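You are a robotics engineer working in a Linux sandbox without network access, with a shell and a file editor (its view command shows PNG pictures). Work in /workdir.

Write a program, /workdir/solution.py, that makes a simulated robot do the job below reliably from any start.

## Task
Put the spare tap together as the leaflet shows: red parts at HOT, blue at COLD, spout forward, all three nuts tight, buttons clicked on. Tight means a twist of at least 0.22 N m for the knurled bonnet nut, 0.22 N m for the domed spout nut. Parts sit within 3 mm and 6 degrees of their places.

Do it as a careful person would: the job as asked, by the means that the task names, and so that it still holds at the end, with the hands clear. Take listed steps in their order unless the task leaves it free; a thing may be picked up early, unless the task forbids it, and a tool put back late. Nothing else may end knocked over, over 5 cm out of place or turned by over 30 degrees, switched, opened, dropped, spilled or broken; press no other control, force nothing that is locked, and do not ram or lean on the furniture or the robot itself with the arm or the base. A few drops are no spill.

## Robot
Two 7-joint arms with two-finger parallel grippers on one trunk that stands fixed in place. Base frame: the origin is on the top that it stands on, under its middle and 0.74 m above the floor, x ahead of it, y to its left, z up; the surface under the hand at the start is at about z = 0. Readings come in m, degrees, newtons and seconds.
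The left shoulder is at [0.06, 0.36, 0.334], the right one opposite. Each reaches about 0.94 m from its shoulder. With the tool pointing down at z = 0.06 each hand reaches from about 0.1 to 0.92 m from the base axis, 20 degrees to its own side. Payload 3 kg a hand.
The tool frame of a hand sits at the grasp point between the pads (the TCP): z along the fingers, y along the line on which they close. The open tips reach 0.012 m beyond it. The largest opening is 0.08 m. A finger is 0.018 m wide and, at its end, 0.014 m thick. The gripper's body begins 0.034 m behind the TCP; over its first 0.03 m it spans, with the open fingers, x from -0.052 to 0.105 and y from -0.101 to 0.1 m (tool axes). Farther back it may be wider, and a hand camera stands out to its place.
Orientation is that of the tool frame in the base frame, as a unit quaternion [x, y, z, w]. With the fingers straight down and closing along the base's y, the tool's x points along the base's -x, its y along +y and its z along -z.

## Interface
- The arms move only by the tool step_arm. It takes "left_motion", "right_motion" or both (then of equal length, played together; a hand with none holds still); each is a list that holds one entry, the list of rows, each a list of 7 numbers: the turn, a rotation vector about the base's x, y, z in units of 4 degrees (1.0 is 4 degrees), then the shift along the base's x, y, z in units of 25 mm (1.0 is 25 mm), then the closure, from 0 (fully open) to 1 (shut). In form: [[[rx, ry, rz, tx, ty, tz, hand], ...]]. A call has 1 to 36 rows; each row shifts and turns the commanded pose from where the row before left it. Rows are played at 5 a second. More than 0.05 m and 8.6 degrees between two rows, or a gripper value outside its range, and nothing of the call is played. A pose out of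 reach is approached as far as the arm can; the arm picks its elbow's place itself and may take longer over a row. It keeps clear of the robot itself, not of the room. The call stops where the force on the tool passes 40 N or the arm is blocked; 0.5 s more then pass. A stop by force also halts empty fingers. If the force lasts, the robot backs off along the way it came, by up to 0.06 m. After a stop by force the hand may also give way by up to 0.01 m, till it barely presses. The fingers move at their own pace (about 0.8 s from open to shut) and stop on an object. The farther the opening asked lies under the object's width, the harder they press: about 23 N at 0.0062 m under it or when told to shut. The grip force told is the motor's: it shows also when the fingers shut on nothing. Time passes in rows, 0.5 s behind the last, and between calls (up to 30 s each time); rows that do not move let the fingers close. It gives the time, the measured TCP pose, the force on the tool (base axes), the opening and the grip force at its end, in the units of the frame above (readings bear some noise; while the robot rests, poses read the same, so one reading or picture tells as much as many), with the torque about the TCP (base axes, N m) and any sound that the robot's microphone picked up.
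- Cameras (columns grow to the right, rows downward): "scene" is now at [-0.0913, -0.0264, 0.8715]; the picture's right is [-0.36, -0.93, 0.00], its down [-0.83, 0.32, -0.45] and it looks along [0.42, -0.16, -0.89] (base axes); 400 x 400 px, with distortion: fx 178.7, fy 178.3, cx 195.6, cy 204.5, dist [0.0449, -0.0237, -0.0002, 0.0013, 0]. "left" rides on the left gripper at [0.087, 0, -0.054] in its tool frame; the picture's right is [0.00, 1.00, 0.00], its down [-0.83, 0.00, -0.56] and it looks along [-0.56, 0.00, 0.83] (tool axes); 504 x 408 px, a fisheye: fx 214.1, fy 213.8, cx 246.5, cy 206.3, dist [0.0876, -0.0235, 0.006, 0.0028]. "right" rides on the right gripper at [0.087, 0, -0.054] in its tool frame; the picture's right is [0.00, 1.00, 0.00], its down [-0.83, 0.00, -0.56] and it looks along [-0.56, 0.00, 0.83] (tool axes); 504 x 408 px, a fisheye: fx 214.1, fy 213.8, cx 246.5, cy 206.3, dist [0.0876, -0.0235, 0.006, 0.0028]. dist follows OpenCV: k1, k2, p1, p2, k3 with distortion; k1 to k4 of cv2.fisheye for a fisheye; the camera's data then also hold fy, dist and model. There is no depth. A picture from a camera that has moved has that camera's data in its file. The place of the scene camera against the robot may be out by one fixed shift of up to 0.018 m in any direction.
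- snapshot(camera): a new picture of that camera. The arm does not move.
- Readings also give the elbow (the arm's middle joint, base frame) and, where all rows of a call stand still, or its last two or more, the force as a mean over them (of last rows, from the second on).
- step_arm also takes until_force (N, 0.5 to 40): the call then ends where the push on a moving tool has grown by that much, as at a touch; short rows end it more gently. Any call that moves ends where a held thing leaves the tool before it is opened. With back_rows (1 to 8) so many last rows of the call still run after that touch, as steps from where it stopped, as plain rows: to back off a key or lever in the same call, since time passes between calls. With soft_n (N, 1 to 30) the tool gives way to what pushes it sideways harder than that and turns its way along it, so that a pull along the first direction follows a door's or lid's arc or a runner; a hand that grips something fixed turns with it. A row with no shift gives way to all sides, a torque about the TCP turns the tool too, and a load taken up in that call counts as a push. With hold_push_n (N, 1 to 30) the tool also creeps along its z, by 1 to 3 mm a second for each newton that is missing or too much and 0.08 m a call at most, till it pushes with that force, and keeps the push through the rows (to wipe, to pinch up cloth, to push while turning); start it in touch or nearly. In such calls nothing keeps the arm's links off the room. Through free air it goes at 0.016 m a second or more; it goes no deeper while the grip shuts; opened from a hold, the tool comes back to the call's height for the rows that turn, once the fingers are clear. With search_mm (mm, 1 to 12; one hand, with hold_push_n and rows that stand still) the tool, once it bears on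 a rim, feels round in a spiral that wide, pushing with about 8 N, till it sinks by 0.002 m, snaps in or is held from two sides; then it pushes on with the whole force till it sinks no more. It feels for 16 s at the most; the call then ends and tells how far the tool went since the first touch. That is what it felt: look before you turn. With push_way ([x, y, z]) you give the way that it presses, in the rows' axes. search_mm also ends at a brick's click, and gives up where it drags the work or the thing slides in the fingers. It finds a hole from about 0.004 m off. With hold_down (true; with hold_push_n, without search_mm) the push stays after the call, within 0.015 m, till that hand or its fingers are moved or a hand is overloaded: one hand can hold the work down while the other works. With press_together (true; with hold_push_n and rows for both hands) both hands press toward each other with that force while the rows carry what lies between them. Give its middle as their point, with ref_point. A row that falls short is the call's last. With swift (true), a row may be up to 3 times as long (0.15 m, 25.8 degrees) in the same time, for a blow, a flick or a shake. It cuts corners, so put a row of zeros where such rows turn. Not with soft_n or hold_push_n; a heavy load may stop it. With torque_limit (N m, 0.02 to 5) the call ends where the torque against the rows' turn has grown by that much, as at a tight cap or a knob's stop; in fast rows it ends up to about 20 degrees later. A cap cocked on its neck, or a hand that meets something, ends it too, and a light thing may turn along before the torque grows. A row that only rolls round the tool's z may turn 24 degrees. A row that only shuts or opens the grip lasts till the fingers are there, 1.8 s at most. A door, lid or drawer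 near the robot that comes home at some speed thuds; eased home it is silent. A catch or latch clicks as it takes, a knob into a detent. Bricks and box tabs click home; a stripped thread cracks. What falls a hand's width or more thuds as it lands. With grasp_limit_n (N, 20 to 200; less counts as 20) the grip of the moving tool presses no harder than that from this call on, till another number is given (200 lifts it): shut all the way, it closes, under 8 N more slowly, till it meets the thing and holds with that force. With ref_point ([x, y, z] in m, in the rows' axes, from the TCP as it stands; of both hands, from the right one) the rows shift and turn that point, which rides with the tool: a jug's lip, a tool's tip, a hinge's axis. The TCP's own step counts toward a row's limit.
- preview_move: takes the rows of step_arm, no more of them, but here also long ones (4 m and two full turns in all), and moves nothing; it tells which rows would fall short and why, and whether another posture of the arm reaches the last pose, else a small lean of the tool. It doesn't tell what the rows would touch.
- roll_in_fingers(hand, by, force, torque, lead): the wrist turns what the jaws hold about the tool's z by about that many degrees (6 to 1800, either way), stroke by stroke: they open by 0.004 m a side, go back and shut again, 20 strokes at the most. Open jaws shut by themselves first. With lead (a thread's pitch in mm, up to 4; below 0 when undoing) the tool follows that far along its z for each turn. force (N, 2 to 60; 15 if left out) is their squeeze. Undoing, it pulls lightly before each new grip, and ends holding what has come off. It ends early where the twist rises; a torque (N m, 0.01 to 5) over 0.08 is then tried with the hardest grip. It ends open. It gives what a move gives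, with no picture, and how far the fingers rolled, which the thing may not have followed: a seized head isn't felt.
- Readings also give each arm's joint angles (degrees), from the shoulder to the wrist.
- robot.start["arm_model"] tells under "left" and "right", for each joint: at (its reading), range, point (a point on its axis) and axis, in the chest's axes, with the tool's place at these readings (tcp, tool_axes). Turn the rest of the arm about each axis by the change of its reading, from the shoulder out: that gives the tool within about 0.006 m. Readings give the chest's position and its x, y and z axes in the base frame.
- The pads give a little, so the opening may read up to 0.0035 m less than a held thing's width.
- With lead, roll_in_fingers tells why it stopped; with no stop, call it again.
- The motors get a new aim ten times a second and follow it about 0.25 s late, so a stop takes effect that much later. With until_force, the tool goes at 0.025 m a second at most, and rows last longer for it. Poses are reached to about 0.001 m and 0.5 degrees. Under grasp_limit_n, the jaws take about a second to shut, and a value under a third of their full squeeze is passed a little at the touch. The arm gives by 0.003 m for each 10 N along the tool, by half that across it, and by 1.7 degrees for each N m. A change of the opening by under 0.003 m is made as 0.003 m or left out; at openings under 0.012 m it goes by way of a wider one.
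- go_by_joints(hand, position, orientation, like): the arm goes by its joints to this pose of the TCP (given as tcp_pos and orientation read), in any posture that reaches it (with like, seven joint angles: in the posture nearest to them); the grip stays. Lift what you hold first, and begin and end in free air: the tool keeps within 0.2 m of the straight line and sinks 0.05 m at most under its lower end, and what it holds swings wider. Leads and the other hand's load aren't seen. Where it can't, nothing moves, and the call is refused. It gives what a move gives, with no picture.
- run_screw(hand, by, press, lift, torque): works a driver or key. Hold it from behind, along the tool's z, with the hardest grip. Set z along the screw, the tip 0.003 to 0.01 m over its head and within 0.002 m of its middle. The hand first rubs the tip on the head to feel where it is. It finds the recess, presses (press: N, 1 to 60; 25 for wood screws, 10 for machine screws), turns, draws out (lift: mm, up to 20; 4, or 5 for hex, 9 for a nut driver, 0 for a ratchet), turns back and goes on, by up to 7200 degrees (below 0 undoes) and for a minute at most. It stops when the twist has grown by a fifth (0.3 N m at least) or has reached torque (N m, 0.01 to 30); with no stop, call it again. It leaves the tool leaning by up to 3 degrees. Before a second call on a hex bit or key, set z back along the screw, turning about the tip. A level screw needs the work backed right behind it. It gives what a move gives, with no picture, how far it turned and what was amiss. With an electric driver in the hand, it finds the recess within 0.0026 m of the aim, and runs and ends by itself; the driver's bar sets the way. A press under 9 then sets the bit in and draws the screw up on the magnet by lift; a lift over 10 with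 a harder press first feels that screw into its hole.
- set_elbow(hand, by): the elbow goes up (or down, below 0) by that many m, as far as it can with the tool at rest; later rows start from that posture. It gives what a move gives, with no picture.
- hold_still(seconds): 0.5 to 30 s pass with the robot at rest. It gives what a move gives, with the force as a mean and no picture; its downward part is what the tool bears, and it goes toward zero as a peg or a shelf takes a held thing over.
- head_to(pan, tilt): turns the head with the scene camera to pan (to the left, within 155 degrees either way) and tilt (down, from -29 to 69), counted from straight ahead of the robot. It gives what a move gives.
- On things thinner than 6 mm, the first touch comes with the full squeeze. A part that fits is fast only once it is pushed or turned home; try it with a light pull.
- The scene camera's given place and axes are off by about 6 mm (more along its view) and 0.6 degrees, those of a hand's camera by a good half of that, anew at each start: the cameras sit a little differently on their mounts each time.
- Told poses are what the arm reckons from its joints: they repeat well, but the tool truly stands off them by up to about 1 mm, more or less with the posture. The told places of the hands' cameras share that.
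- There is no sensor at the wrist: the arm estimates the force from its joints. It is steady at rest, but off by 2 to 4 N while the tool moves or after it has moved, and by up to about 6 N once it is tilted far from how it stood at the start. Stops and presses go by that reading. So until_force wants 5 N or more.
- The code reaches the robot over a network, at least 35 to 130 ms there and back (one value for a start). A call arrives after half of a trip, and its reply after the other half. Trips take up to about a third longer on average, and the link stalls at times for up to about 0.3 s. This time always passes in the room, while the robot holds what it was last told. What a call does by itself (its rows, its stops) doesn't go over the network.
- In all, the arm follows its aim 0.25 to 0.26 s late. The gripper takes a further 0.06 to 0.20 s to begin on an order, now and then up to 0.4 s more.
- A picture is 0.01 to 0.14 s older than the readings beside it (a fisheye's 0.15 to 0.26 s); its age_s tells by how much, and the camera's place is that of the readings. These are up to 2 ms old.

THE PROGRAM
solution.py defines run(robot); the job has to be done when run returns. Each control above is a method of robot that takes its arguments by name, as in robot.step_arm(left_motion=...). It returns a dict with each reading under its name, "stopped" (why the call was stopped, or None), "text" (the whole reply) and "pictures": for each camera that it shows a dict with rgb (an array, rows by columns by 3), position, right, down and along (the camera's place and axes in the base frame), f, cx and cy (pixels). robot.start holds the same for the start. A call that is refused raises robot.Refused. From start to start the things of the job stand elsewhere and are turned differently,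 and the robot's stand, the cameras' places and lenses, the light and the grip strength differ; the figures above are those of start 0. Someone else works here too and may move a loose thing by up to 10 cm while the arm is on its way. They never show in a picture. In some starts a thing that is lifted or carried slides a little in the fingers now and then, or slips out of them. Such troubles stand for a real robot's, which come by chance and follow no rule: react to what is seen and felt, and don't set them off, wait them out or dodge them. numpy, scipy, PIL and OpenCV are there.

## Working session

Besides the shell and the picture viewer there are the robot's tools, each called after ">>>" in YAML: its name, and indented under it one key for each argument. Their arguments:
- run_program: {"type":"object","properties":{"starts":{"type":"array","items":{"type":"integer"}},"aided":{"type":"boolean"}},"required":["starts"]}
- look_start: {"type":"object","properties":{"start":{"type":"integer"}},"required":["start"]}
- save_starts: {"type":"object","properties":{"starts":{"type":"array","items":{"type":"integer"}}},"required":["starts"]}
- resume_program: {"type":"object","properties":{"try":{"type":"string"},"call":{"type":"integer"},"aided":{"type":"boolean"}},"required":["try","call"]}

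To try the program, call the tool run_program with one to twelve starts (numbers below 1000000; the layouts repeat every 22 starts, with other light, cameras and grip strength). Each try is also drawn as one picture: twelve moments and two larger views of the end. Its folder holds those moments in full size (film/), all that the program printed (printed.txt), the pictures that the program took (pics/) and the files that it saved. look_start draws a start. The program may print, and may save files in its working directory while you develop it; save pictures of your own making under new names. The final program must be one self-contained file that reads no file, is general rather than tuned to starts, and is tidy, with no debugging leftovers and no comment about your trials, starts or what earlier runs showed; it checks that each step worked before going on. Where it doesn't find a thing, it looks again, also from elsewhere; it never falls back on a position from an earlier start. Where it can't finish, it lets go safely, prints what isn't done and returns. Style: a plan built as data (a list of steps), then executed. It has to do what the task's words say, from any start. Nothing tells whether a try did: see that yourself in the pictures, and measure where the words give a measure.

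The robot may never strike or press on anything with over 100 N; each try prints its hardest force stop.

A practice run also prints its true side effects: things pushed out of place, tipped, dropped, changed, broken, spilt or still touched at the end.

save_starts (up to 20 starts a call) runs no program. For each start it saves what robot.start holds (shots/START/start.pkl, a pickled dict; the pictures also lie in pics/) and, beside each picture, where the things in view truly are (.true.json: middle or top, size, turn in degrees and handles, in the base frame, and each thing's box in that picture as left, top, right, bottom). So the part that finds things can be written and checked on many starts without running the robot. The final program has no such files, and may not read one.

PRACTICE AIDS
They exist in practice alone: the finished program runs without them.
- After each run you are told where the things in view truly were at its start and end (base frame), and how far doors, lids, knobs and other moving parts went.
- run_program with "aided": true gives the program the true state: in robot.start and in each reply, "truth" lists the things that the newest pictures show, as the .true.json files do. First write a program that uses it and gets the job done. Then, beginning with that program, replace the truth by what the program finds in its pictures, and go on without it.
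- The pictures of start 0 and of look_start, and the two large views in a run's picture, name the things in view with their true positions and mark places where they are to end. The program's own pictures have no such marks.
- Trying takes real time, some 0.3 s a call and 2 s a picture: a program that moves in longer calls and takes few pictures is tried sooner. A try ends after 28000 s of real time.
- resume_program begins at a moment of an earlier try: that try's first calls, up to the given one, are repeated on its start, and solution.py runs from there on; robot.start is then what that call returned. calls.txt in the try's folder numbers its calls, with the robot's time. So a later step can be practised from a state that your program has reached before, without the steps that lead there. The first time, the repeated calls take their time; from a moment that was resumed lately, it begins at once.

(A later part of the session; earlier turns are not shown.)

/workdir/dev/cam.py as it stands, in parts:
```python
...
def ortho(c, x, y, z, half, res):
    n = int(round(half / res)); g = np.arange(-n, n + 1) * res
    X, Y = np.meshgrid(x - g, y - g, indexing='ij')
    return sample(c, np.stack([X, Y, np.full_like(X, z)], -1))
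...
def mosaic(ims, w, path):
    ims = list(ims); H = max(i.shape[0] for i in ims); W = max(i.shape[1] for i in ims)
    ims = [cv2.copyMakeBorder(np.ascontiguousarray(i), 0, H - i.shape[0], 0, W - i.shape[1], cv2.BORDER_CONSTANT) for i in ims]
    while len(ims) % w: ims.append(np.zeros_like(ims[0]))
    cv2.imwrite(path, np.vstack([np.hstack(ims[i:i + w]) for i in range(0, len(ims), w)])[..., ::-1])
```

View /workdir/pics/a.png

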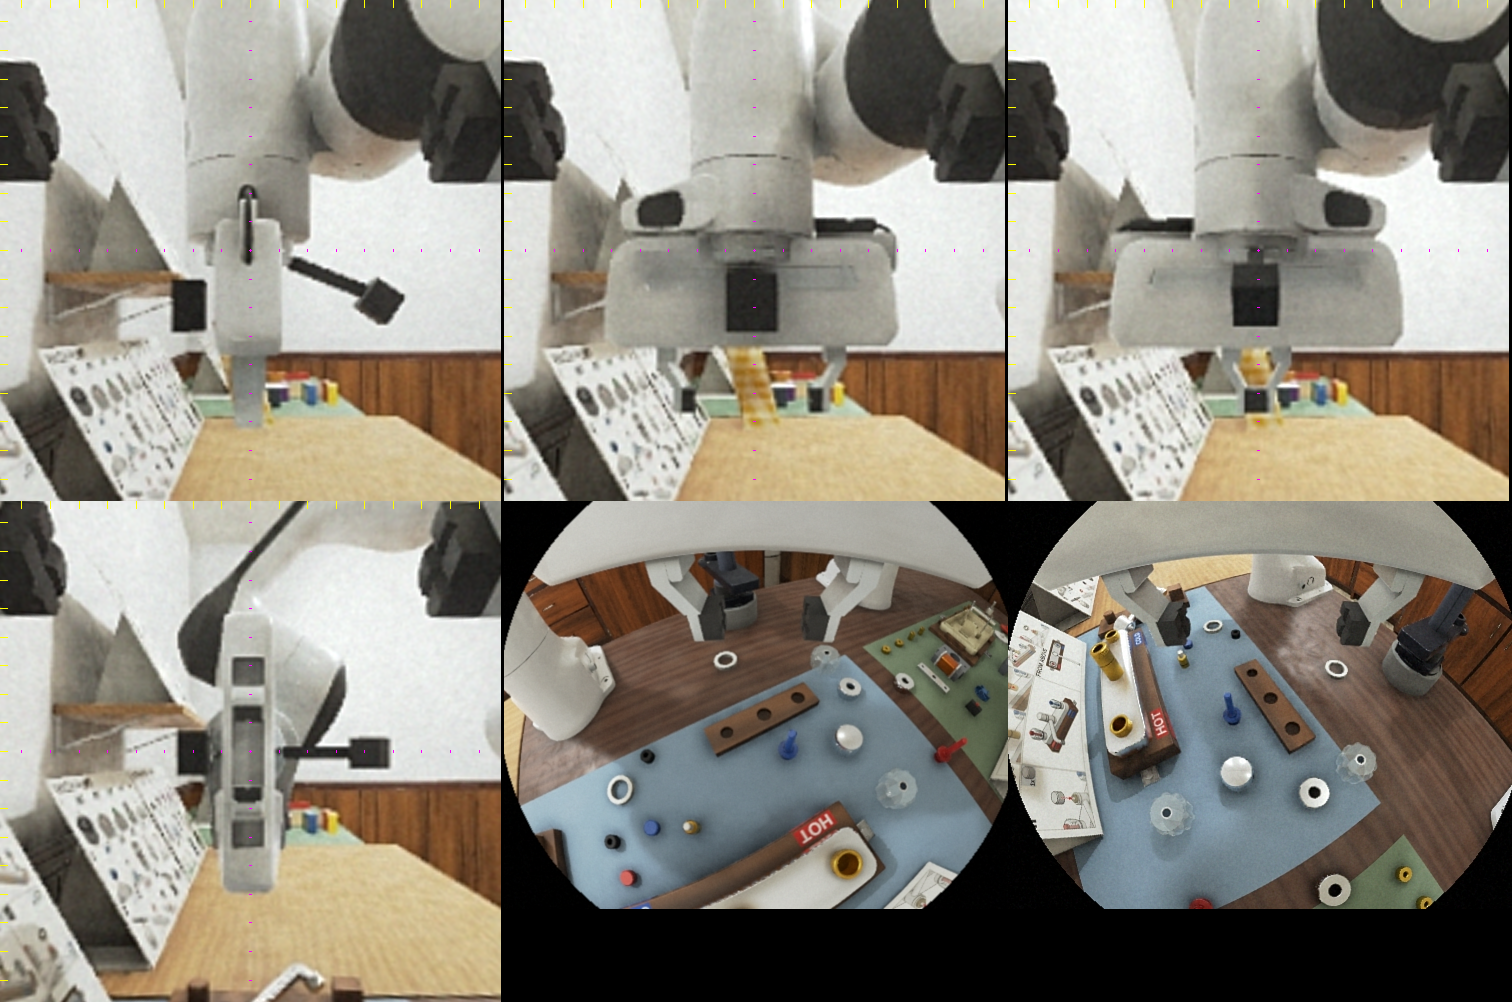

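```bash
cd /workdir; python3 -c "
import pickle,numpy as np
from scipy.spatial.transform import Rotation as Rot
np.set_printoptions(precision=4,suppress=True,linewidth=200)
for s in range(0,20,3):
    d=pickle.load(open(f'shots/{s}/start.pkl','rb'))
    for a in ('left','right'):
        c=d['pictures'][a]; R=Rot.from_quat(d[a+'_orientation']).as_matrix()
        print(s,a,R.T@(c['position']-d[a+'_tcp_pos']),R.T@c['along'],R.T@c['right'],c['f'],c['fy'],c['cx'],c['cy'],c['dist'],c['rgb'].shape)
"
```

```text
0 left [ 0.0856 -0.0011 -0.0532] [-0.5628 -0.0021  0.8266] [-0.0024  1.      0.001 ] 214.1 213.8 246.5 206.3 [ 0.0876 -0.0235  0.006   0.0028] (408, 504, 3)
0 right [ 0.0874  0.0003 -0.0534] [-0.5626 -0.0015  0.8267] [-0.0007  1.      0.0013] 214.1 213.8 246.5 206.3 [ 0.0876 -0.0235  0.006   0.0028] (408, 504, 3)
3 left [ 0.086  -0.0011 -0.0528] [-0.5629  0.0001  0.8266] [-0.0005  1.     -0.0005] 214.1 213.8 246.5 206.3 [ 0.0876 -0.0235  0.006   0.0028] (408, 504, 3)
3 right [ 0.0869  0.0005 -0.0533] [-0.5625 -0.0003  0.8268] [-0.0001  1.      0.0002] 214.1 213.8 246.5 206.3 [ 0.0876 -0.0235  0.006   0.0028] (408, 504, 3)
6 left [ 0.0855  0.0001 -0.0534] [-0.5619  0.0004  0.8273] [ 0.0004  1.     -0.0001] 214.1 213.8 246.5 206.3 [ 0.0876 -0.0235  0.006   0.0028] (408, 504, 3)
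6 right [ 0.0872  0.0001 -0.0535] [-0.5624 -0.0006  0.8268] [-0.0012  1.     -0.0002] 214.1 213.8 246.5 206.3 [ 0.0876 -0.0235  0.006   0.0028] (408, 504, 3)
9 left [ 0.0852  0.0011 -0.0531] [-0.5624 -0.0011  0.8269] [0.0003 1.     0.0016] 214.1 213.8 246.5 206.3 [ 0.0876 -0.0235  0.006   0.0028] (408, 504, 3)
9 right [ 0.0869 -0.0004 -0.0534] [-0.5626 -0.0013  0.8267] [-0.0002  1.      0.0014] 214.1 213.8 246.5 206.3 [ 0.0876 -0.0235  0.006   0.0028] (408, 504, 3)
12 left [ 0.0864 -0.0014 -0.053 ] [-0.562  -0.0001  0.8271] [-0.0011  1.     -0.0006] 214.1 213.8 246.5 206.3 [ 0.0876 -0.0235  0.006   0.0028] (408, 504, 3)
12 right [ 0.0868  0.0008 -0.0534] [-0.5614  0.0004  0.8275] [ 0.0001  1.     -0.0004] 214.1 213.8 246.5 206.3 [ 0.0876 -0.0235  0.006   0.0028] (408, 504, 3)
15 left [ 0.0858 -0.0011 -0.0533] [-0.5632  0.      0.8263] [-0.0001  1.     -0.0001] 214.1 213.8 246.5 206.3 [ 0.0876 -0.0235  0.006   0.0028] (408, 504, 3)
15 right [ 0.087   0.0004 -0.0534] [-0.5627 -0.0006  0.8267] [-0.0001  1.      0.0006] 214.1 213.8 246.5 206.3 [ 0.0876 -0.0235  0.006   0.0028] (408, 504, 3)
18 left [ 0.0862 -0.0017 -0.0532] [-0.5607  0.0004  0.828 ] [-0.0008  1.     -0.001 ] 214.1 213.8 246.5 206.3 [ 0.0876 -0.0235  0.006   0.0028] (408, 504, 3)
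18 right [ 0.0866  0.0006 -0.0533] [-0.561   0.0009  0.8279] [ 0.0009  1.     -0.0004] 214.1 213.8 246.5 206.3 [ 0.0876 -0.0235  0.006   0.0028] (408, 504, 3)
```

```bash
cd /workdir; cat > dev/arm0.py <<'EOF'
import numpy as np, cv2, pickle, time
from scipy.spatial.transform import Rotation as Rot

DOWN = np.diag([-1.0, 1.0, -1.0])
CAM_AT = np.array([0.087, 0, -0.054])
def rz(d): return Rot.from_euler('z', d, degrees=True).as_matrix()
def ry(d): return Rot.from_euler('y', d, degrees=True).as_matrix()
def rx(d): return Rot.from_euler('x', d, degrees=True).as_matrix()
def ori(yaw, pitch=0): return rz(yaw) @ ry(pitch) @ DOWN

class Arm:
    def __init__(s, robot, side, rep):
        s.robot, s.side = robot, side
        s.sh = np.array([0.06, 0.36 if side == 'left' else -0.36, 0])
        s.closure = 0.0
        s.take(rep)
    def take(s, rep):
        s.rep = rep
        s.p = np.array(rep[s.side + '_tcp_pos'], float)
        s.R = Rot.from_quat(rep[s.side + '_orientation']).as_matrix()
        s.f = np.array(rep[s.side + '_wrist_force'], float)
        s.tq = np.array(rep[s.side + '_wrist_torque'], float)
        s.opening = rep[s.side + '_opening']
        s.q = rep[s.side + '_joint angles']
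        return rep
    def rows(s, rows, **kw):
        return s.take(s.robot.step_arm(**{s.side + '_motion': [[[float(v) for v in r] for r in rows]]}, **kw))
    def plan(s, p, R=None, step=0.04, turn=8.0):
        R = s.R if R is None else R
        d = np.array(p) - s.p
        w = Rot.from_matrix(R @ s.R.T).as_rotvec(degrees=True)
        n = max(1, int(np.ceil(max(np.linalg.norm(d) / step, np.linalg.norm(w) / turn))))
        return [list(w / n / 4) + list(d / n / 0.025) + [s.closure]] * n
    def go(s, p, R=None, step=0.04, turn=8.0, **kw):
        rows = s.plan(p, R, step, turn)
        for i in range(0, len(rows), 36):
            r = s.rows(rows[i:i + 36], **kw)
            if r['stopped']: print('STOPPED', r['stopped']); break
        return r
    def snap(s):
        r = s.take(s.robot.snapshot(camera=s.side))
        c = r['pictures'][s.side]
        c.update(p=s.p, R=s.R, q=s.q, side=s.side, truth=r.get('truth'), opening=s.opening)
        return c
EOF
cat dev/arm0.py > solution.py; cat >> solution.py <<'EOF'

def run(robot):
    L, Rt = Arm(robot, 'left', robot.start), Arm(robot, 'right', robot.start)
    shots = []
    L.go([L.p[0], L.p[1], 0.36]); Rt.go([Rt.p[0], Rt.p[1], 0.36])
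    L.go([0.45, 0.4, 0.36]); L.go([0.28, 0.68, 0.36], ori(50))
    def view(A, x, y, yaw, pitch):
        R = ori(yaw, pitch); p = np.array([x, y, 0.30]) - R @ CAM_AT
        A.go(p, R)
        if np.linalg.norm(A.p - p) > 0.003: print('short', A.side, x, y, A.p, p, A.q)
        shots.append(A.snap())
    for v in ((0.2, -0.58, -40, 30), (0.42, -0.54, -10, 20), (0.46, -0.36, 0, 20), (0.26, -0.36, 0, 32), (0.15, -0.16, 60, 30), (0.3, -0.16, 20, 25), (0.47, -0.16, 10, 20), (0.46, 0.04, 20, 20)):
        view(Rt, *v)
    Rt.go([0.45, -0.4, 0.36], ori(0)); Rt.go([0.28, -0.68, 0.36], ori(-50))
    L.go([0.45, 0.4, 0.36], ori(0))
    for v in ((0.46, 0.2, 0, 20), (0.28, 0.2, -20, 30), (0.13, 0.12, -60, 30), (0.29, 0.02, -30, 25)):
        view(L, *v)
    pickle.dump(shots, open('shots.pkl', 'wb'))
EOF
```

```text
(no output)
```

>>> run_program:
  starts: [3]
  aided: true

```text
start 3: the program crashed; ended at 10 s after 6 calls; force stops 0; side effects: none; picture: runs/007_start3/film.png
truly, at the start (base frame, m): rubber valve seat middle [0.145, -0.204, 0.006], turned 130.0 degrees; red cartridge middle [0.533, 0.041, 0.03], turned 92.0 degrees; acrylic knob middle [0.261, 0.09, 0.016], turned 122.0 degrees; rubber valve seat middle [0.495, -0.181, 0.006], turned -117.0 degrees; blue cartridge middle [0.154, -0.146, 0.03], turned 101.0 degrees; acrylic knob middle [0.318, 0.194, 0.016], turned -153.0 degrees; spray diverter middle [0.382, -0.217, 0.017], turned 11.0 degrees; nylon bearing ring middle [0.21, -0.293, 0.004], turned -109.0 degrees; nylon bearing ring middle [0.274, -0.192, 0.004], turned 124.0 degrees; swivel spout middle [0.32, -0.458, 0.033], turned 43.0 degrees; knurled bonnet nut middle [0.329, -0.012, 0.008], turned -72.0 degrees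; red index button middle [0.344, -0.201, 0.005], turned 70.0 degrees; knurled bonnet nut middle [0.403, 0.134, 0.008], turned -163.0 degrees; blue index button middle [0.345, -0.27, 0.005], turned 30.0 degrees; domed spout nut middle [0.371, 0.067, 0.013], turned -111.0 degrees; tap leaflet middle [0.625, -0.207, 0.133], turned -89.0 degrees
truly, at the end (base frame, m): rubber valve seat middle [0.145, -0.204, 0.006], turned 130.0 degrees; red cartridge middle [0.533, 0.041, 0.03], turned 92.0 degrees; acrylic knob middle [0.261, 0.09, 0.016], turned 122.0 degrees; rubber valve seat middle [0.495, -0.181, 0.006], turned -117.0 degrees; blue cartridge middle [0.154, -0.146, 0.03], turned 101.0 degrees; acrylic knob middle [0.318, 0.194, 0.016], turned -153.0 degrees; spray diverter middle [0.382, -0.217, 0.017], turned 11.0 degrees; nylon bearing ring middle [0.21, -0.293, 0.004], turned -109.0 degrees; nylon bearing ring middle [0.274, -0.192, 0.004], turned 124.0 degrees; swivel spout middle [0.32, -0.458, 0.033], turned 43.0 degrees; knurled bonnet nut middle [0.329, -0.012, 0.008], turned -72.0 degrees; red index button middle [0.344, -0.201, 0.005], turned 70.0 degrees; knurled bonnet nut middle [0.403, 0.134, 0.008], turned -163.0 degrees; blue index button middle [0.345, -0.27, 0.005], turned 30.0 degrees; domed spout nut middle [0.371, 0.067, 0.013], turned -111.0 degrees; spout rest middle [0.273, -0.414, 0.023], turned -89.0 degrees
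Traceback (most recent call last):
  File "solution.py", line 57, in run
    view(Rt, *v)
    ~~~~^^^^^^^^
  File "solution.py", line 55, in view
    shots.append(A.snap())
                 ~~~~~~^^
  File "solution.py", line 41, in snap
    r = s.take(s.robot.snapshot(camera=s.side))
  File "solution.py", line 19, in take
    s.p = np.array(rep[s.side + '_tcp_pos'], float)
                   ~~~^^^^^^^^^^^^^^^^^^^^^
KeyError: 'right_tcp_pos'
```

```bash
cd /workdir; sed -i 's/r = s.take(s.robot.snapshot(camera=s.side))/r = s.robot.snapshot(camera=s.side)/' dev/arm0.py solution.py
```

```text
(no output)
```

>>> run_program:
  starts: [3]
  aided: true

```text
start 3: the program ran to its end; ended at 44 s after 31 calls; force stops 0; side effects: none; picture: runs/008_start3/film.png
truly, at the start (base frame, m): rubber valve seat middle [0.145, -0.204, 0.006], turned 130.0 degrees; red cartridge middle [0.533, 0.041, 0.03], turned 92.0 degrees; acrylic knob middle [0.261, 0.09, 0.016], turned 122.0 degrees; rubber valve seat middle [0.495, -0.181, 0.006], turned -117.0 degrees; blue cartridge middle [0.154, -0.146, 0.03], turned 101.0 degrees; acrylic knob middle [0.318, 0.194, 0.016], turned -153.0 degrees; spray diverter middle [0.382, -0.217, 0.017], turned 11.0 degrees; nylon bearing ring middle [0.21, -0.293, 0.004], turned -109.0 degrees; nylon bearing ring middle [0.274, -0.192, 0.004], turned 124.0 degrees; swivel spout middle [0.32, -0.458, 0.033], turned 43.0 degrees; knurled bonnet nut middle [0.329, -0.012, 0.008], turned -72.0 degrees; red index button middle [0.344, -0.201, 0.005], turned 70.0 degrees; knurled bonnet nut middle [0.403, 0.134, 0.008], turned -163.0 degrees; blue index button middle [0.345, -0.27, 0.005], turned 30.0 degrees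; domed spout nut middle [0.371, 0.067, 0.013], turned -111.0 degrees; tap leaflet middle [0.625, -0.207, 0.133], turned -89.0 degrees
truly, at the end (base frame, m): rubber valve seat middle [0.145, -0.204, 0.006], turned 130.0 degrees; red cartridge middle [0.533, 0.041, 0.03], turned 92.0 degrees; acrylic knob middle [0.261, 0.09, 0.016], turned 122.0 degrees; rubber valve seat middle [0.495, -0.181, 0.006], turned -117.0 degrees; blue cartridge middle [0.154, -0.146, 0.03], turned 101.0 degrees; acrylic knob middle [0.318, 0.194, 0.016], turned -153.0 degrees; spray diverter middle [0.382, -0.217, 0.017], turned 11.0 degrees; nylon bearing ring middle [0.21, -0.293, 0.004], turned -109.0 degrees; nylon bearing ring middle [0.274, -0.192, 0.004], turned 124.0 degrees; swivel spout middle [0.32, -0.458, 0.033], turned 43.0 degrees; knurled bonnet nut middle [0.329, -0.012, 0.008], turned -72.0 degrees; red index button middle [0.344, -0.201, 0.005], turned 70.0 degrees; knurled bonnet nut middle [0.403, 0.134, 0.008], turned -163.0 degrees; blue index button middle [0.345, -0.27, 0.005], turned 30.0 degrees; domed spout nut middle [0.371, 0.067, 0.013], turned -111.0 degrees; cartridge holder middle [0.25, -0.07, 0.007], turned -90.0 degrees
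```

```bash
cd /workdir; python3 -c "
import sys; sys.path.insert(0,'dev')
from cam import *; import pickle
np.set_printoptions(precision=4,suppress=True,linewidth=200)
S=pickle.load(open('runs/008_start3/shots.pkl','rb'))
for c in S: print(c['side'],c['R'].T@(c['position']-c['p']),c['R'].T@c['along'],c['q'],c['age_s'])
mosaic([c['rgb'][::-1,::-1] for c in S],4,'pics/a.png')
"
```

```text
right [ 0.0874  0.0002 -0.053 ] [-0.562  -0.0004  0.8271] [-39.4, -12.9, -12.4, 150.3, -8.4, 72.2, -6.2] 0.225
right [ 0.0871  0.0005 -0.0532] [-0.5617 -0.0005  0.8274] [-23.4, 5.1, 0.6, 127.2, -4.8, 67.2, -10.0] 0.221
right [ 0.0869  0.0002 -0.0533] [-0.5633  0.0018  0.8263] [-10.9, 5.3, 11.2, 126.9, -1.1, 68.1, 0.9] 0.227
right [ 0.0869  0.0001 -0.0533] [-0.5622  0.0013  0.827 ] [-12.0, -21.8, 12.6, 158.9, 3.8, 74.3, -3.8] 0.223
right [ 0.0861  0.0005 -0.0535] [-0.5645  0.0039  0.8254] [25.7, -24.8, 39.3, 156.4, 14.6, 74.6, -9.9] 0.237
right [ 0.0865  0.0005 -0.053 ] [-0.5624  0.0004  0.8269] [6.0, -7.9, 27.9, 143.0, 10.2, 68.8, 7.2] 0.233
right [ 0.0867  0.0004 -0.0532] [-0.5616  0.0009  0.8273] [2.0, 14.6, 21.8, 115.4, -0.9, 70.8, 14.4] 0.25
right [ 0.0868  0.0005 -0.0532] [-0.5624  0.001   0.8269] [16.8, 33.6, 29.2, 89.9, -7.5, 78.3, 27.3] 0.246
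left [ 0.0858 -0.0016 -0.0535] [-0.5615  0.0011  0.8275] [20.0, 8.7, -3.4, 122.4, 6.9, 67.9, 13.3] 0.246
left [ 0.0854 -0.0009 -0.0535] [-0.5618  0.0014  0.8272] [26.6, -10.4, 4.2, 147.9, 6.2, 72.2, 6.9] 0.253
left [ 0.0849 -0.0002 -0.0542] [-0.5618  0.0002  0.8273] [48.9, -15.1, 20.6, 151.6, 8.8, 72.9, 2.3] 0.258
left [ 0.0853 -0.001  -0.0537] [-0.5607  0.0005  0.828 ] [37.5, 8.0, 12.4, 124.7, 7.4, 71.3, 16.6] 0.233
```

View /workdir/pics/a.png

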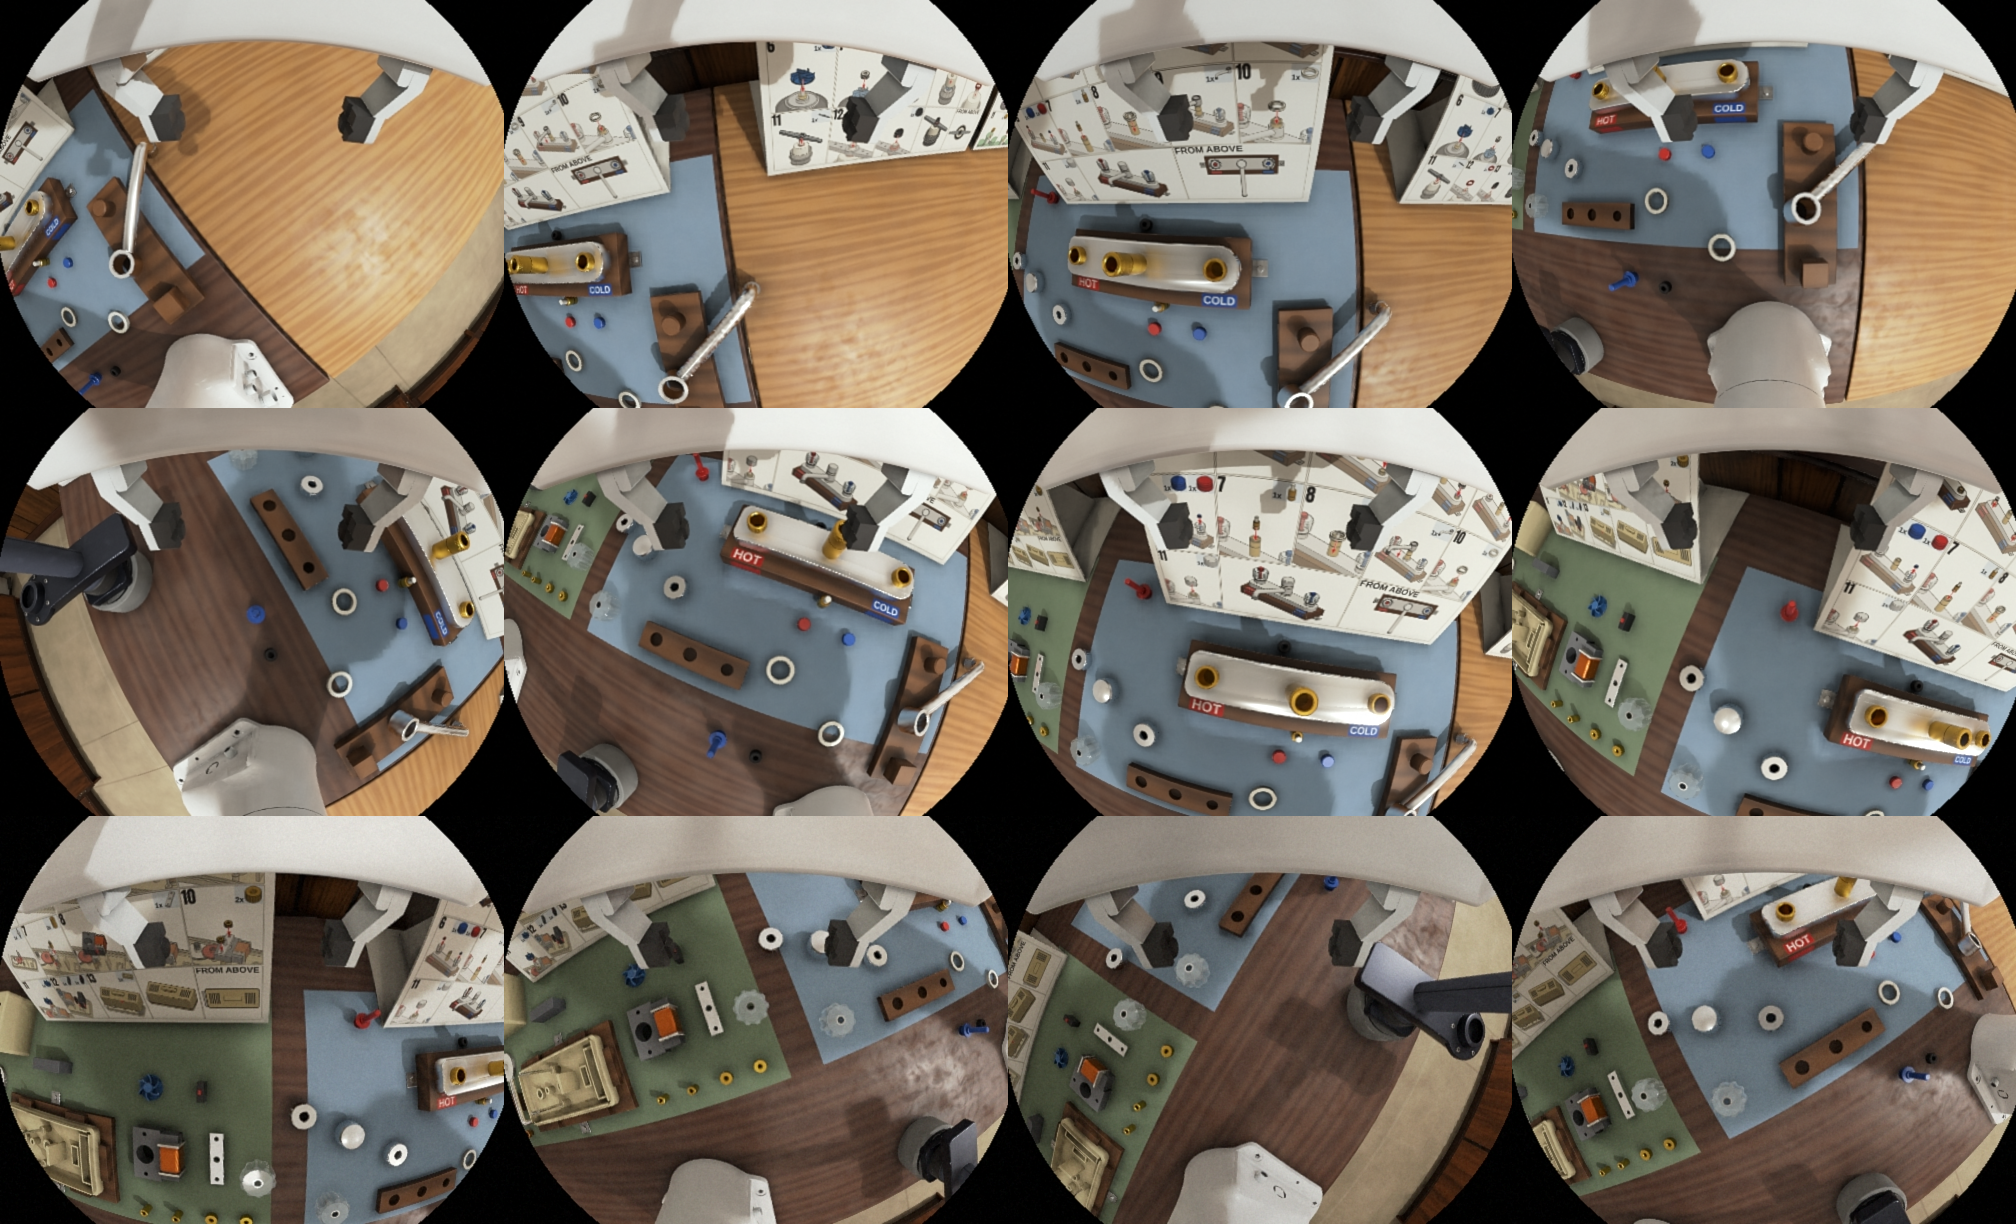

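```bash
cd /workdir; mkdir -p src; cat > src/a_head.py <<'EOF'
"""Assemble the spare tap as its leaflet shows.

The hand cameras survey the table, find the tap and calibrate themselves on
its three brass ports. The leaflet is held as a list of steps; each step finds
its part, picks it, fits it and checks the result before the next one begins.

Lengths are in metres and angles in degrees, in the robot's base frame, unless
a table says millimetres.
"""
import itertools
from dataclasses import dataclass, field

import cv2
import numpy as np
from scipy import ndimage, optimize
from scipy.spatial.transform import Rotation

MM = 0.001
UP = np.array([0.0, 0.0, 1.0])


class Trouble(Exception):
    """Something did not go as it should; the step may be tried again."""


# ---------------------------------------------------------------- geometry

def vec(*values):
    return np.array(values, float)


def unit(v):
    return v / (np.linalg.norm(v, axis=-1, keepdims=True) + 1e-12)


def length(v):
    return float(np.linalg.norm(v))


def turn(axis, degrees):
    """Rotation matrix about 'x', 'y', 'z' or a vector."""
    axis = np.eye(3)["xyz".index(axis)] if isinstance(axis, str) else unit(axis)
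    return Rotation.from_rotvec(axis * degrees, degrees=True).as_matrix()


def wrap(degrees):
    return (degrees + 180.0) % 360.0 - 180.0


def bearing(v):
    return float(np.degrees(np.arctan2(v[1], v[0])))


def angle_between(a, b):
    return float(np.degrees(np.arccos(np.clip(unit(a) @ unit(b), -1, 1))))


@dataclass
class Pose:
    """A place and an orientation; a @ b puts b, given in a's frame, into a's parent frame."""
    p: np.ndarray
    R: np.ndarray = field(default_factory=lambda: np.eye(3))

    def __matmul__(self, other):
        if isinstance(other, Pose):
            return Pose(self.p + self.R @ other.p, self.R @ other.R)
        return self.p + np.asarray(other) @ self.R.T

    def __add__(self, shift):
        return Pose(self.p + shift, self.R)

    def inverse(self):
        return Pose(-self.R.T @ self.p, self.R.T)

    def local(self, points):
        return (np.asarray(points) - self.p) @ self.R

    def nudged(self, change):
        """Shifted by change[:3] and turned about its own origin by change[3:] (radians)."""
        return Pose(self.p + change[:3], Rotation.from_rotvec(change[3:]).as_matrix() @ self.R)


def pointing_down(yaw=0.0, pitch=0.0, roll=0.0):
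    """Tool orientation; the camera looks along yaw, and pitch raises it over the fingers."""
    return turn("z", yaw) @ turn("x", roll) @ turn("y", pitch) @ np.diag([-1.0, 1.0, -1.0])


EOF
cat > src/b_view.py <<'EOF'
# ---------------------------------------------------------------- pictures

CAMERA_MOUNT = Pose(vec(0.087, 0, -0.0534), np.array([[0, -0.8268, -0.5625], [1, 0, 0], [0, -0.5625, 0.8268]]))
FIELD_OF_VIEW = 1.10    # radians from the optical axis


def hand_boxes(opening):
    """The hand as boxes in the tool frame: (low corner, high corner)."""
    gap = opening / 2 / MM
    boxes = [((-23, -103, -70), (23, 103, -34)), ((-32, -103, -108), (32, 103, -60)),
             ((-54, -18, -80), (-28, 18, -42)), ((72, -15, -83), (108, 15, -46)),
             ((28, -6, -100), (75, 6, -66)), ((-47, -47, -215), (47, 47, -108)),
             ((-25, -92, -152), (25, 92, -108))]
    for near, far, low, high, half in ((0, 15, -8, 12, 9.5), (4, 21, -18, -6, 10), (10, 27, -34, -16, 11)):
        boxes.append(((-half, gap + near, low), (half, gap + far, high)))
        boxes.append(((-half, -gap - far, low), (half, -gap - near, high)))
    return np.array(boxes, float) * MM


def box_points(low, high, spacing):
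    axes = [np.linspace(a, b, int(np.ceil((b - a) / spacing)) + 1) for a, b in zip(low, high)]
    grid = np.stack(np.meshgrid(*axes, indexing="ij"), -1)
    skin = np.ones(grid.shape[:3], bool)
    skin[1:-1, 1:-1, 1:-1] = False
    return grid[skin]


def look_up(image, pixels):
    """Bilinear samples of an image at pixel positions of any shape."""
    flat = np.asarray(pixels, np.float32).reshape(-1, 2)
    count = len(flat)
    flat = np.pad(flat, ((0, -count % 256 + 256), (0, 0))).reshape(-1, 256, 2)
    out = cv2.remap(image, flat, None, cv2.INTER_LINEAR)
    return out.reshape((-1,) + image.shape[2:])[:count].reshape(np.shape(pixels)[:-1] + image.shape[2:])


class View:
    """A hand camera's picture with its fisheye lens and its place."""

    def __init__(self, picture, opening, correction):
        self.told = Pose(np.array(picture["position"], float),
                         np.array([picture[k] for k in ("right", "down", "along")], float).T)
        self.focus = vec(picture["f"], picture["fy"])
        self.middle = vec(picture["cx"], picture["cy"])
        self.lens = np.append(np.array(picture["dist"], float)[::-1], 1.0)
        self.rgb = cv2.GaussianBlur(np.asarray(picture["rgb"], np.float32), (0, 0), 0.6)
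        self.correct(correction)
        self.free = self._free_pixels(opening)

    def correct(self, correction):
        """Apply the camera's offset from its told place, given in its own frame."""
        self.pose = self.told @ Pose(np.zeros(3)).nudged(correction)

    def _pixels(self, q):
        radial = np.hypot(q[..., 0], q[..., 1]) + 1e-12
        theta = np.minimum(np.arctan2(radial, q[..., 2]), 1.5)
        scale = theta * np.polyval(self.lens, theta ** 2) / radial
        return self.middle + self.focus * q[..., :2] * scale[..., None]

    def project(self, points):
        return self._pixels(self.pose.local(points))

    def _free_pixels(self, opening):
        """1 where the picture shows the room, 0 on the hand and outside the lens."""
        free = np.zeros(self.rgb.shape[:2], np.uint8)
        radius = self.focus[0] * FIELD_OF_VIEW * np.polyval(self.lens, FIELD_OF_VIEW ** 2)
        cv2.circle(free, tuple(int(v) for v in self.middle), int(radius), 1, -1)
        hand = np.zeros_like(free)
        camera = CAMERA_MOUNT @ self.told.inverse() @ self.pose
        boxes = hand_boxes(opening)
        for low, high in (*boxes[:2], *boxes[-6:]):
            for u, v in self._pixels(camera.local(box_points(low, high, 3 * MM))):
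                cv2.circle(hand, (int(u + 0.5), int(v + 0.5)), 3, 1, -1)
        free[cv2.morphologyEx(hand, cv2.MORPH_CLOSE, np.ones((9, 9), np.uint8)) > 0] = 0
        free[:2] = free[-2:] = free[:, :2] = free[:, -2:] = 0
        return free.astype(np.float32)

    def colours(self, points):
        """The colours at these points, and whether the picture shows them."""
        pixels = self.project(points)
        return look_up(self.rgb, pixels), look_up(self.free, pixels) > 0.99


class Grid:
    """Cells over a rectangle of the table; rows run along x, columns along y."""

    def __init__(self, low, high, cell):
        self.low, self.cell = np.array(low[:2], float), cell
        self.xy = np.stack(np.meshgrid(np.arange(low[0], high[0], cell), np.arange(low[1], high[1], cell),
                                       indexing="ij"), -1)
        self.shape = self.xy.shape[:2]

    @classmethod
    def around(cls, centre, reach, cell):
        return cls(np.array(centre[:2]) - reach, np.array(centre[:2]) + reach, cell)

    def at_height(self, z):
        return np.dstack([self.xy, np.full(self.shape, z)])

    def read(self, image, points):
        return look_up(np.asarray(image, np.float32), ((points[..., :2] - self.low) / self.cell)[..., ::-1])

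    def peaks(self, score, apart, least):
        """Local maxima as (score, xy), the best first."""
        top = (score == ndimage.maximum_filter(score, int(apart / self.cell) * 2 + 1)) & (score > least)
        return sorted(((float(score[i, j]), self.xy[i, j]) for i, j in np.argwhere(top)), key=lambda t: -t[0])


def ramp(value, zero, one):
    return np.clip((value - zero) / (one - zero), 0, 1)


def shade(name, rgb):
    """How well colours fit a named shade, from 0 to 1."""
    r, g, b = np.moveaxis(rgb, -1, 0) + 6
    if name == "brass":
        return ramp(g / b, 1.7, 2.3) * ramp(g / r, 0.55, 0.68)
    if name == "red":
        return ramp(r / np.maximum(g, b), 1.6, 2.1) * ramp(b / g, 0.55, 0.75)
    if name == "blue":
        return ramp(b / r, 1.6, 2.0) * ramp(b / g, 1.25, 1.45)
    high, low = np.maximum(np.maximum(r, g), b), np.minimum(np.minimum(r, g), b)
    if name == "black":
        return ramp(high, 95, 60) * ramp(high / low, 1.6, 1.3)
    if name == "pale":
        return ramp(high / low, 1.45, 1.2) * ramp(low, 60, 105)
    raise ValueError(name)


class Layer:
    """One view laid flat on a level plane, with evidence for circles and colours in it."""

    def __init__(self, view, grid, z):
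        points = grid.at_height(z)
        self.cell = grid.cell
        self.rgb, shown = view.colours(points)
        self.shown = shown.astype(np.float32)
        sight = view.pose.p - points
        distance = np.linalg.norm(sight, axis=-1)
        self.weight = (np.maximum(sight[..., 2], 0) / distance) ** 3 / distance ** 2
        tone = np.log(self.rgb + 20)
        dx, dy = (cv2.Sobel(tone, cv2.CV_32F, *order, scale=0.125 * MM / grid.cell) for order in ((0, 1), (1, 0)))
        strength = (dx * dx + dy * dy).sum(-1) + 0.04 ** 2
        self.edge = ((dx * dx - dy * dy).sum(-1) / strength, 2 * (dx * dy).sum(-1) / strength)

    def _band(self, inner, outer):
        steps = np.arange(-int(outer / self.cell) - 1, int(outer / self.cell) + 2) * self.cell
        x, y = np.meshgrid(steps, steps, indexing="ij")
        radius = np.hypot(x, y)
        band = ramp(radius, inner - self.cell / 2, inner + self.cell / 2) * ramp(radius, outer + self.cell / 2, outer - self.cell / 2)
        return (band / band.sum()).astype(np.float32), np.arctan2(y, x)

    def mean(self, image, inner, outer):
        return cv2.filter2D(np.asarray(image, np.float32), -1, self._band(inner, outer)[0])

    def circle(self, radius):
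        """How much of a circle of this radius about each cell is drawn by edges."""
        band, angle = self._band(radius - 0.7 * MM, radius + 0.7 * MM)
        return sum(cv2.filter2D(part, -1, (band * wave(2 * angle)).astype(np.float32))
                   for part, wave in zip(self.edge, (np.cos, np.sin)))


EOF
cat > dev/build.sh <<'EOF'
#!/bin/bash
# usage: build.sh out extra...
cd /workdir; out=$1; shift; cat src/[a-y]_*.py "$@" > $out
EOF
chmod +x dev/build.sh
cat > src/c_tap.py <<'EOF'
# ---------------------------------------------------------------- the tap

TABLE = ((0.02, -0.70), (0.68, 0.32))
PORTS = {"hot": vec(0, 0.1016, 0.057), "cold": vec(0, -0.1016, 0.057), "post": vec(0, 0, 0.098)}
PORT_RADIUS = 0.013


def find_tap(views):
    """The tap's rough frame (x away from the labels, y towards HOT), or None."""
    grid = Grid(*TABLE, 2 * MM)
    evidence = {}
    for z in {port[2] for port in PORTS.values()}:
        total, weights = 0, 1.0
        for view in views:
            layer = Layer(view, grid, z)
            brass = shade("brass", layer.rgb)
            weight = layer.weight * (layer.mean(layer.shown, 0, 0.018) > 0.95)
            ring = layer.mean(brass, 0.009, 0.013) - layer.mean(brass, 0.016, 0.020)
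            total, weights = total + weight * (ring + layer.circle(PORT_RADIUS)) / 2, weights + weight
        evidence[z] = total / weights
    best = (0.25, None)
    for _, xy in grid.peaks(evidence[PORTS["post"][2]], 0.01, 0.1)[:20]:
        for yaw in np.arange(0, 180, 0.5):
            frame = Pose(vec(*xy, 0), turn("z", yaw))
            score = np.mean([grid.read(evidence[port[2]], frame @ port) for port in PORTS.values()])
            best = max(best, (score, frame), key=lambda t: t[0])
    if best[1] is None:
        return None
    print('tap score', best[0])
    label = box_points((-0.046, 0.088, 0.024), (-0.036, 0.115, 0.024), 2 * MM)

    def labels_fit(frame):
        return sum((shade(name, rgb) * shown).sum() for view in views for name, side in (("red", 1), ("blue", -1))
                   for rgb, shown in [view.colours(frame @ (label * (1, side, 1)))])
    return max((best[1], best[1] @ Pose(np.zeros(3), turn("z", 180))), key=labels_fit)


EOF
dev/build.sh dev/lib.py; cat > dev/t1.py <<'EOF'
import sys; sys.path.insert(0,'dev')
from lib import *; import pickle, time, cam
S=pickle.load(open('runs/008_start3/shots.pkl','rb'))
t=time.time()
V=[View(c,0.08,np.zeros(6)) for c in S]; print(time.time()-t)
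T=find_tap(V); print(T.p,bearing(T.R[:,0]),time.time()-t)
S2=pickle.load(open('runs/005_start1/shots.pkl','rb'))
V2=[View(S2['dome_held'],0.0368,np.zeros(6)),View(S2['cart_held'],0.008,np.zeros(6))]
cam.mosaic([(v.rgb*(0.5+0.5*v.free[...,None])).astype(np.uint8) for v in (V[3],*V2)],3,'pics/a.png')
EOF
python3 dev/t1.py
```

```text
1.1003246307373047
tap score 0.59332204
[ 0.44  -0.202  0.   ] 0.0 11.837878227233887
```

View /workdir/pics/a.png

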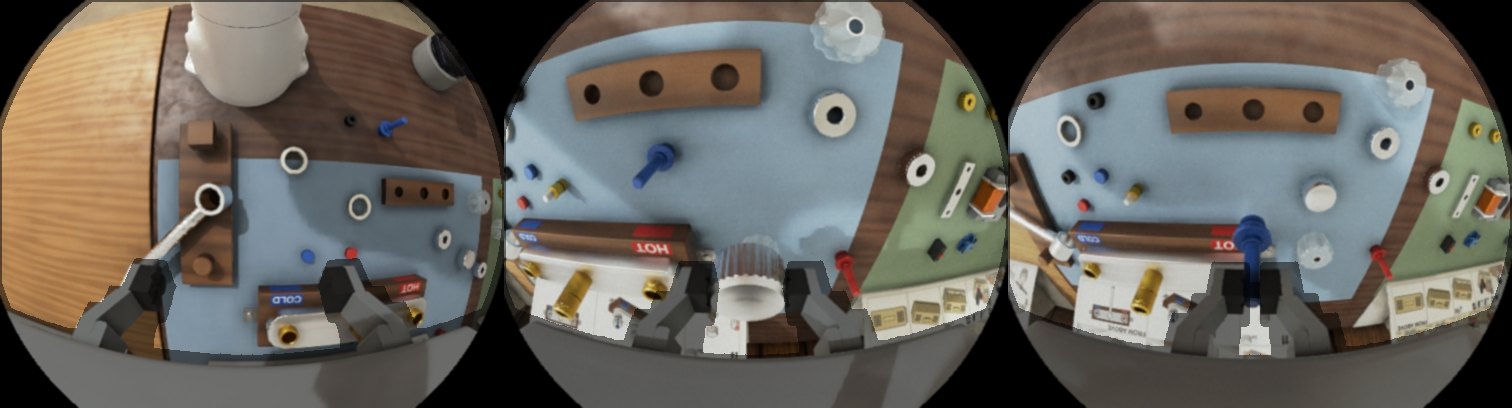

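```bash
cd /workdir; cat > dev/fk.py <<'EOF'
import numpy as np, pickle
from scipy.spatial.transform import Rotation as Rot
M=pickle.load(open('/workdir/shots/0/start.pkl','rb'))['arm_model']
def fk(side,q):
    m=M[side]; R=np.eye(3); t=np.array([0,0,0.334]); pts=[]
    for a,p,at,qi in zip(m['axis'],m['point'],m['at'],q):
        p=np.array(p); pts.append(R@p+t)
        r=Rot.from_rotvec(np.array(a)*(qi-at),degrees=True).as_matrix()
        t=t+R@(p-r@p); R=R@r
    return R@np.array(m['tcp'])+t, R@np.array(m['tool_axes']).T, np.array(pts)
if __name__=='__main__':
    for q4 in (6,20,27,40,60,150,160,165,170,174):
        p,R,pts=fk('right',[0,0,0,q4,0,60,0]); print(q4,np.linalg.norm(pts[4]-pts[0]).round(4),(R.T@(pts[4]-p)).round(4))
EOF
python3 dev/fk.py
python3 -c "
import sys; sys.path.insert(0,'dev')
from cam import *; import pickle
S=pickle.load(open('runs/008_start3/shots.pkl','rb'))
mosaic([grid(ortho(S[k],0,0,z,0.15,0.00075),0.00075,0.02) for k,z in ((4,0.04),(10,0.04),(4,0.09),(10,0.09))],4,'pics/a.png')
for s in range(20):
    d=pickle.load(open(f'shots/{s}/start.pkl','rb')); print(d['head pan, tilt'],d['pictures']['scene']['position'],end='; ') if s%4==3 else 0
"
```

```text
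6 0.7077 [ 0.088 -0.    -0.207]
20 0.7181 [ 0.088 -0.    -0.207]
27 0.7194 [ 0.088 -0.    -0.207]
40 0.7146 [ 0.088 -0.    -0.207]
60 0.6896 [ 0.088 -0.    -0.207]
150 0.3468 [ 0.088 -0.    -0.207]
160 0.2918 [ 0.088 -0.    -0.207]
165 0.2637 [ 0.088 -0.    -0.207]
170 0.2353 [ 0.088 -0.    -0.207]
174 0.2125 [ 0.088 -0.    -0.207]
[-16.2, 63.5] [-0.0897 -0.0205  0.8713]; [-20.9, 63.5] [-0.0917 -0.0262  0.8712]; [-31.1, 61.6] [-0.0949 -0.0393  0.8737]; [-10.9, 65.7] [-0.0916 -0.0132  0.8685]; [-29.6, 65.0] [-0.0985 -0.0349  0.8693]; 
```

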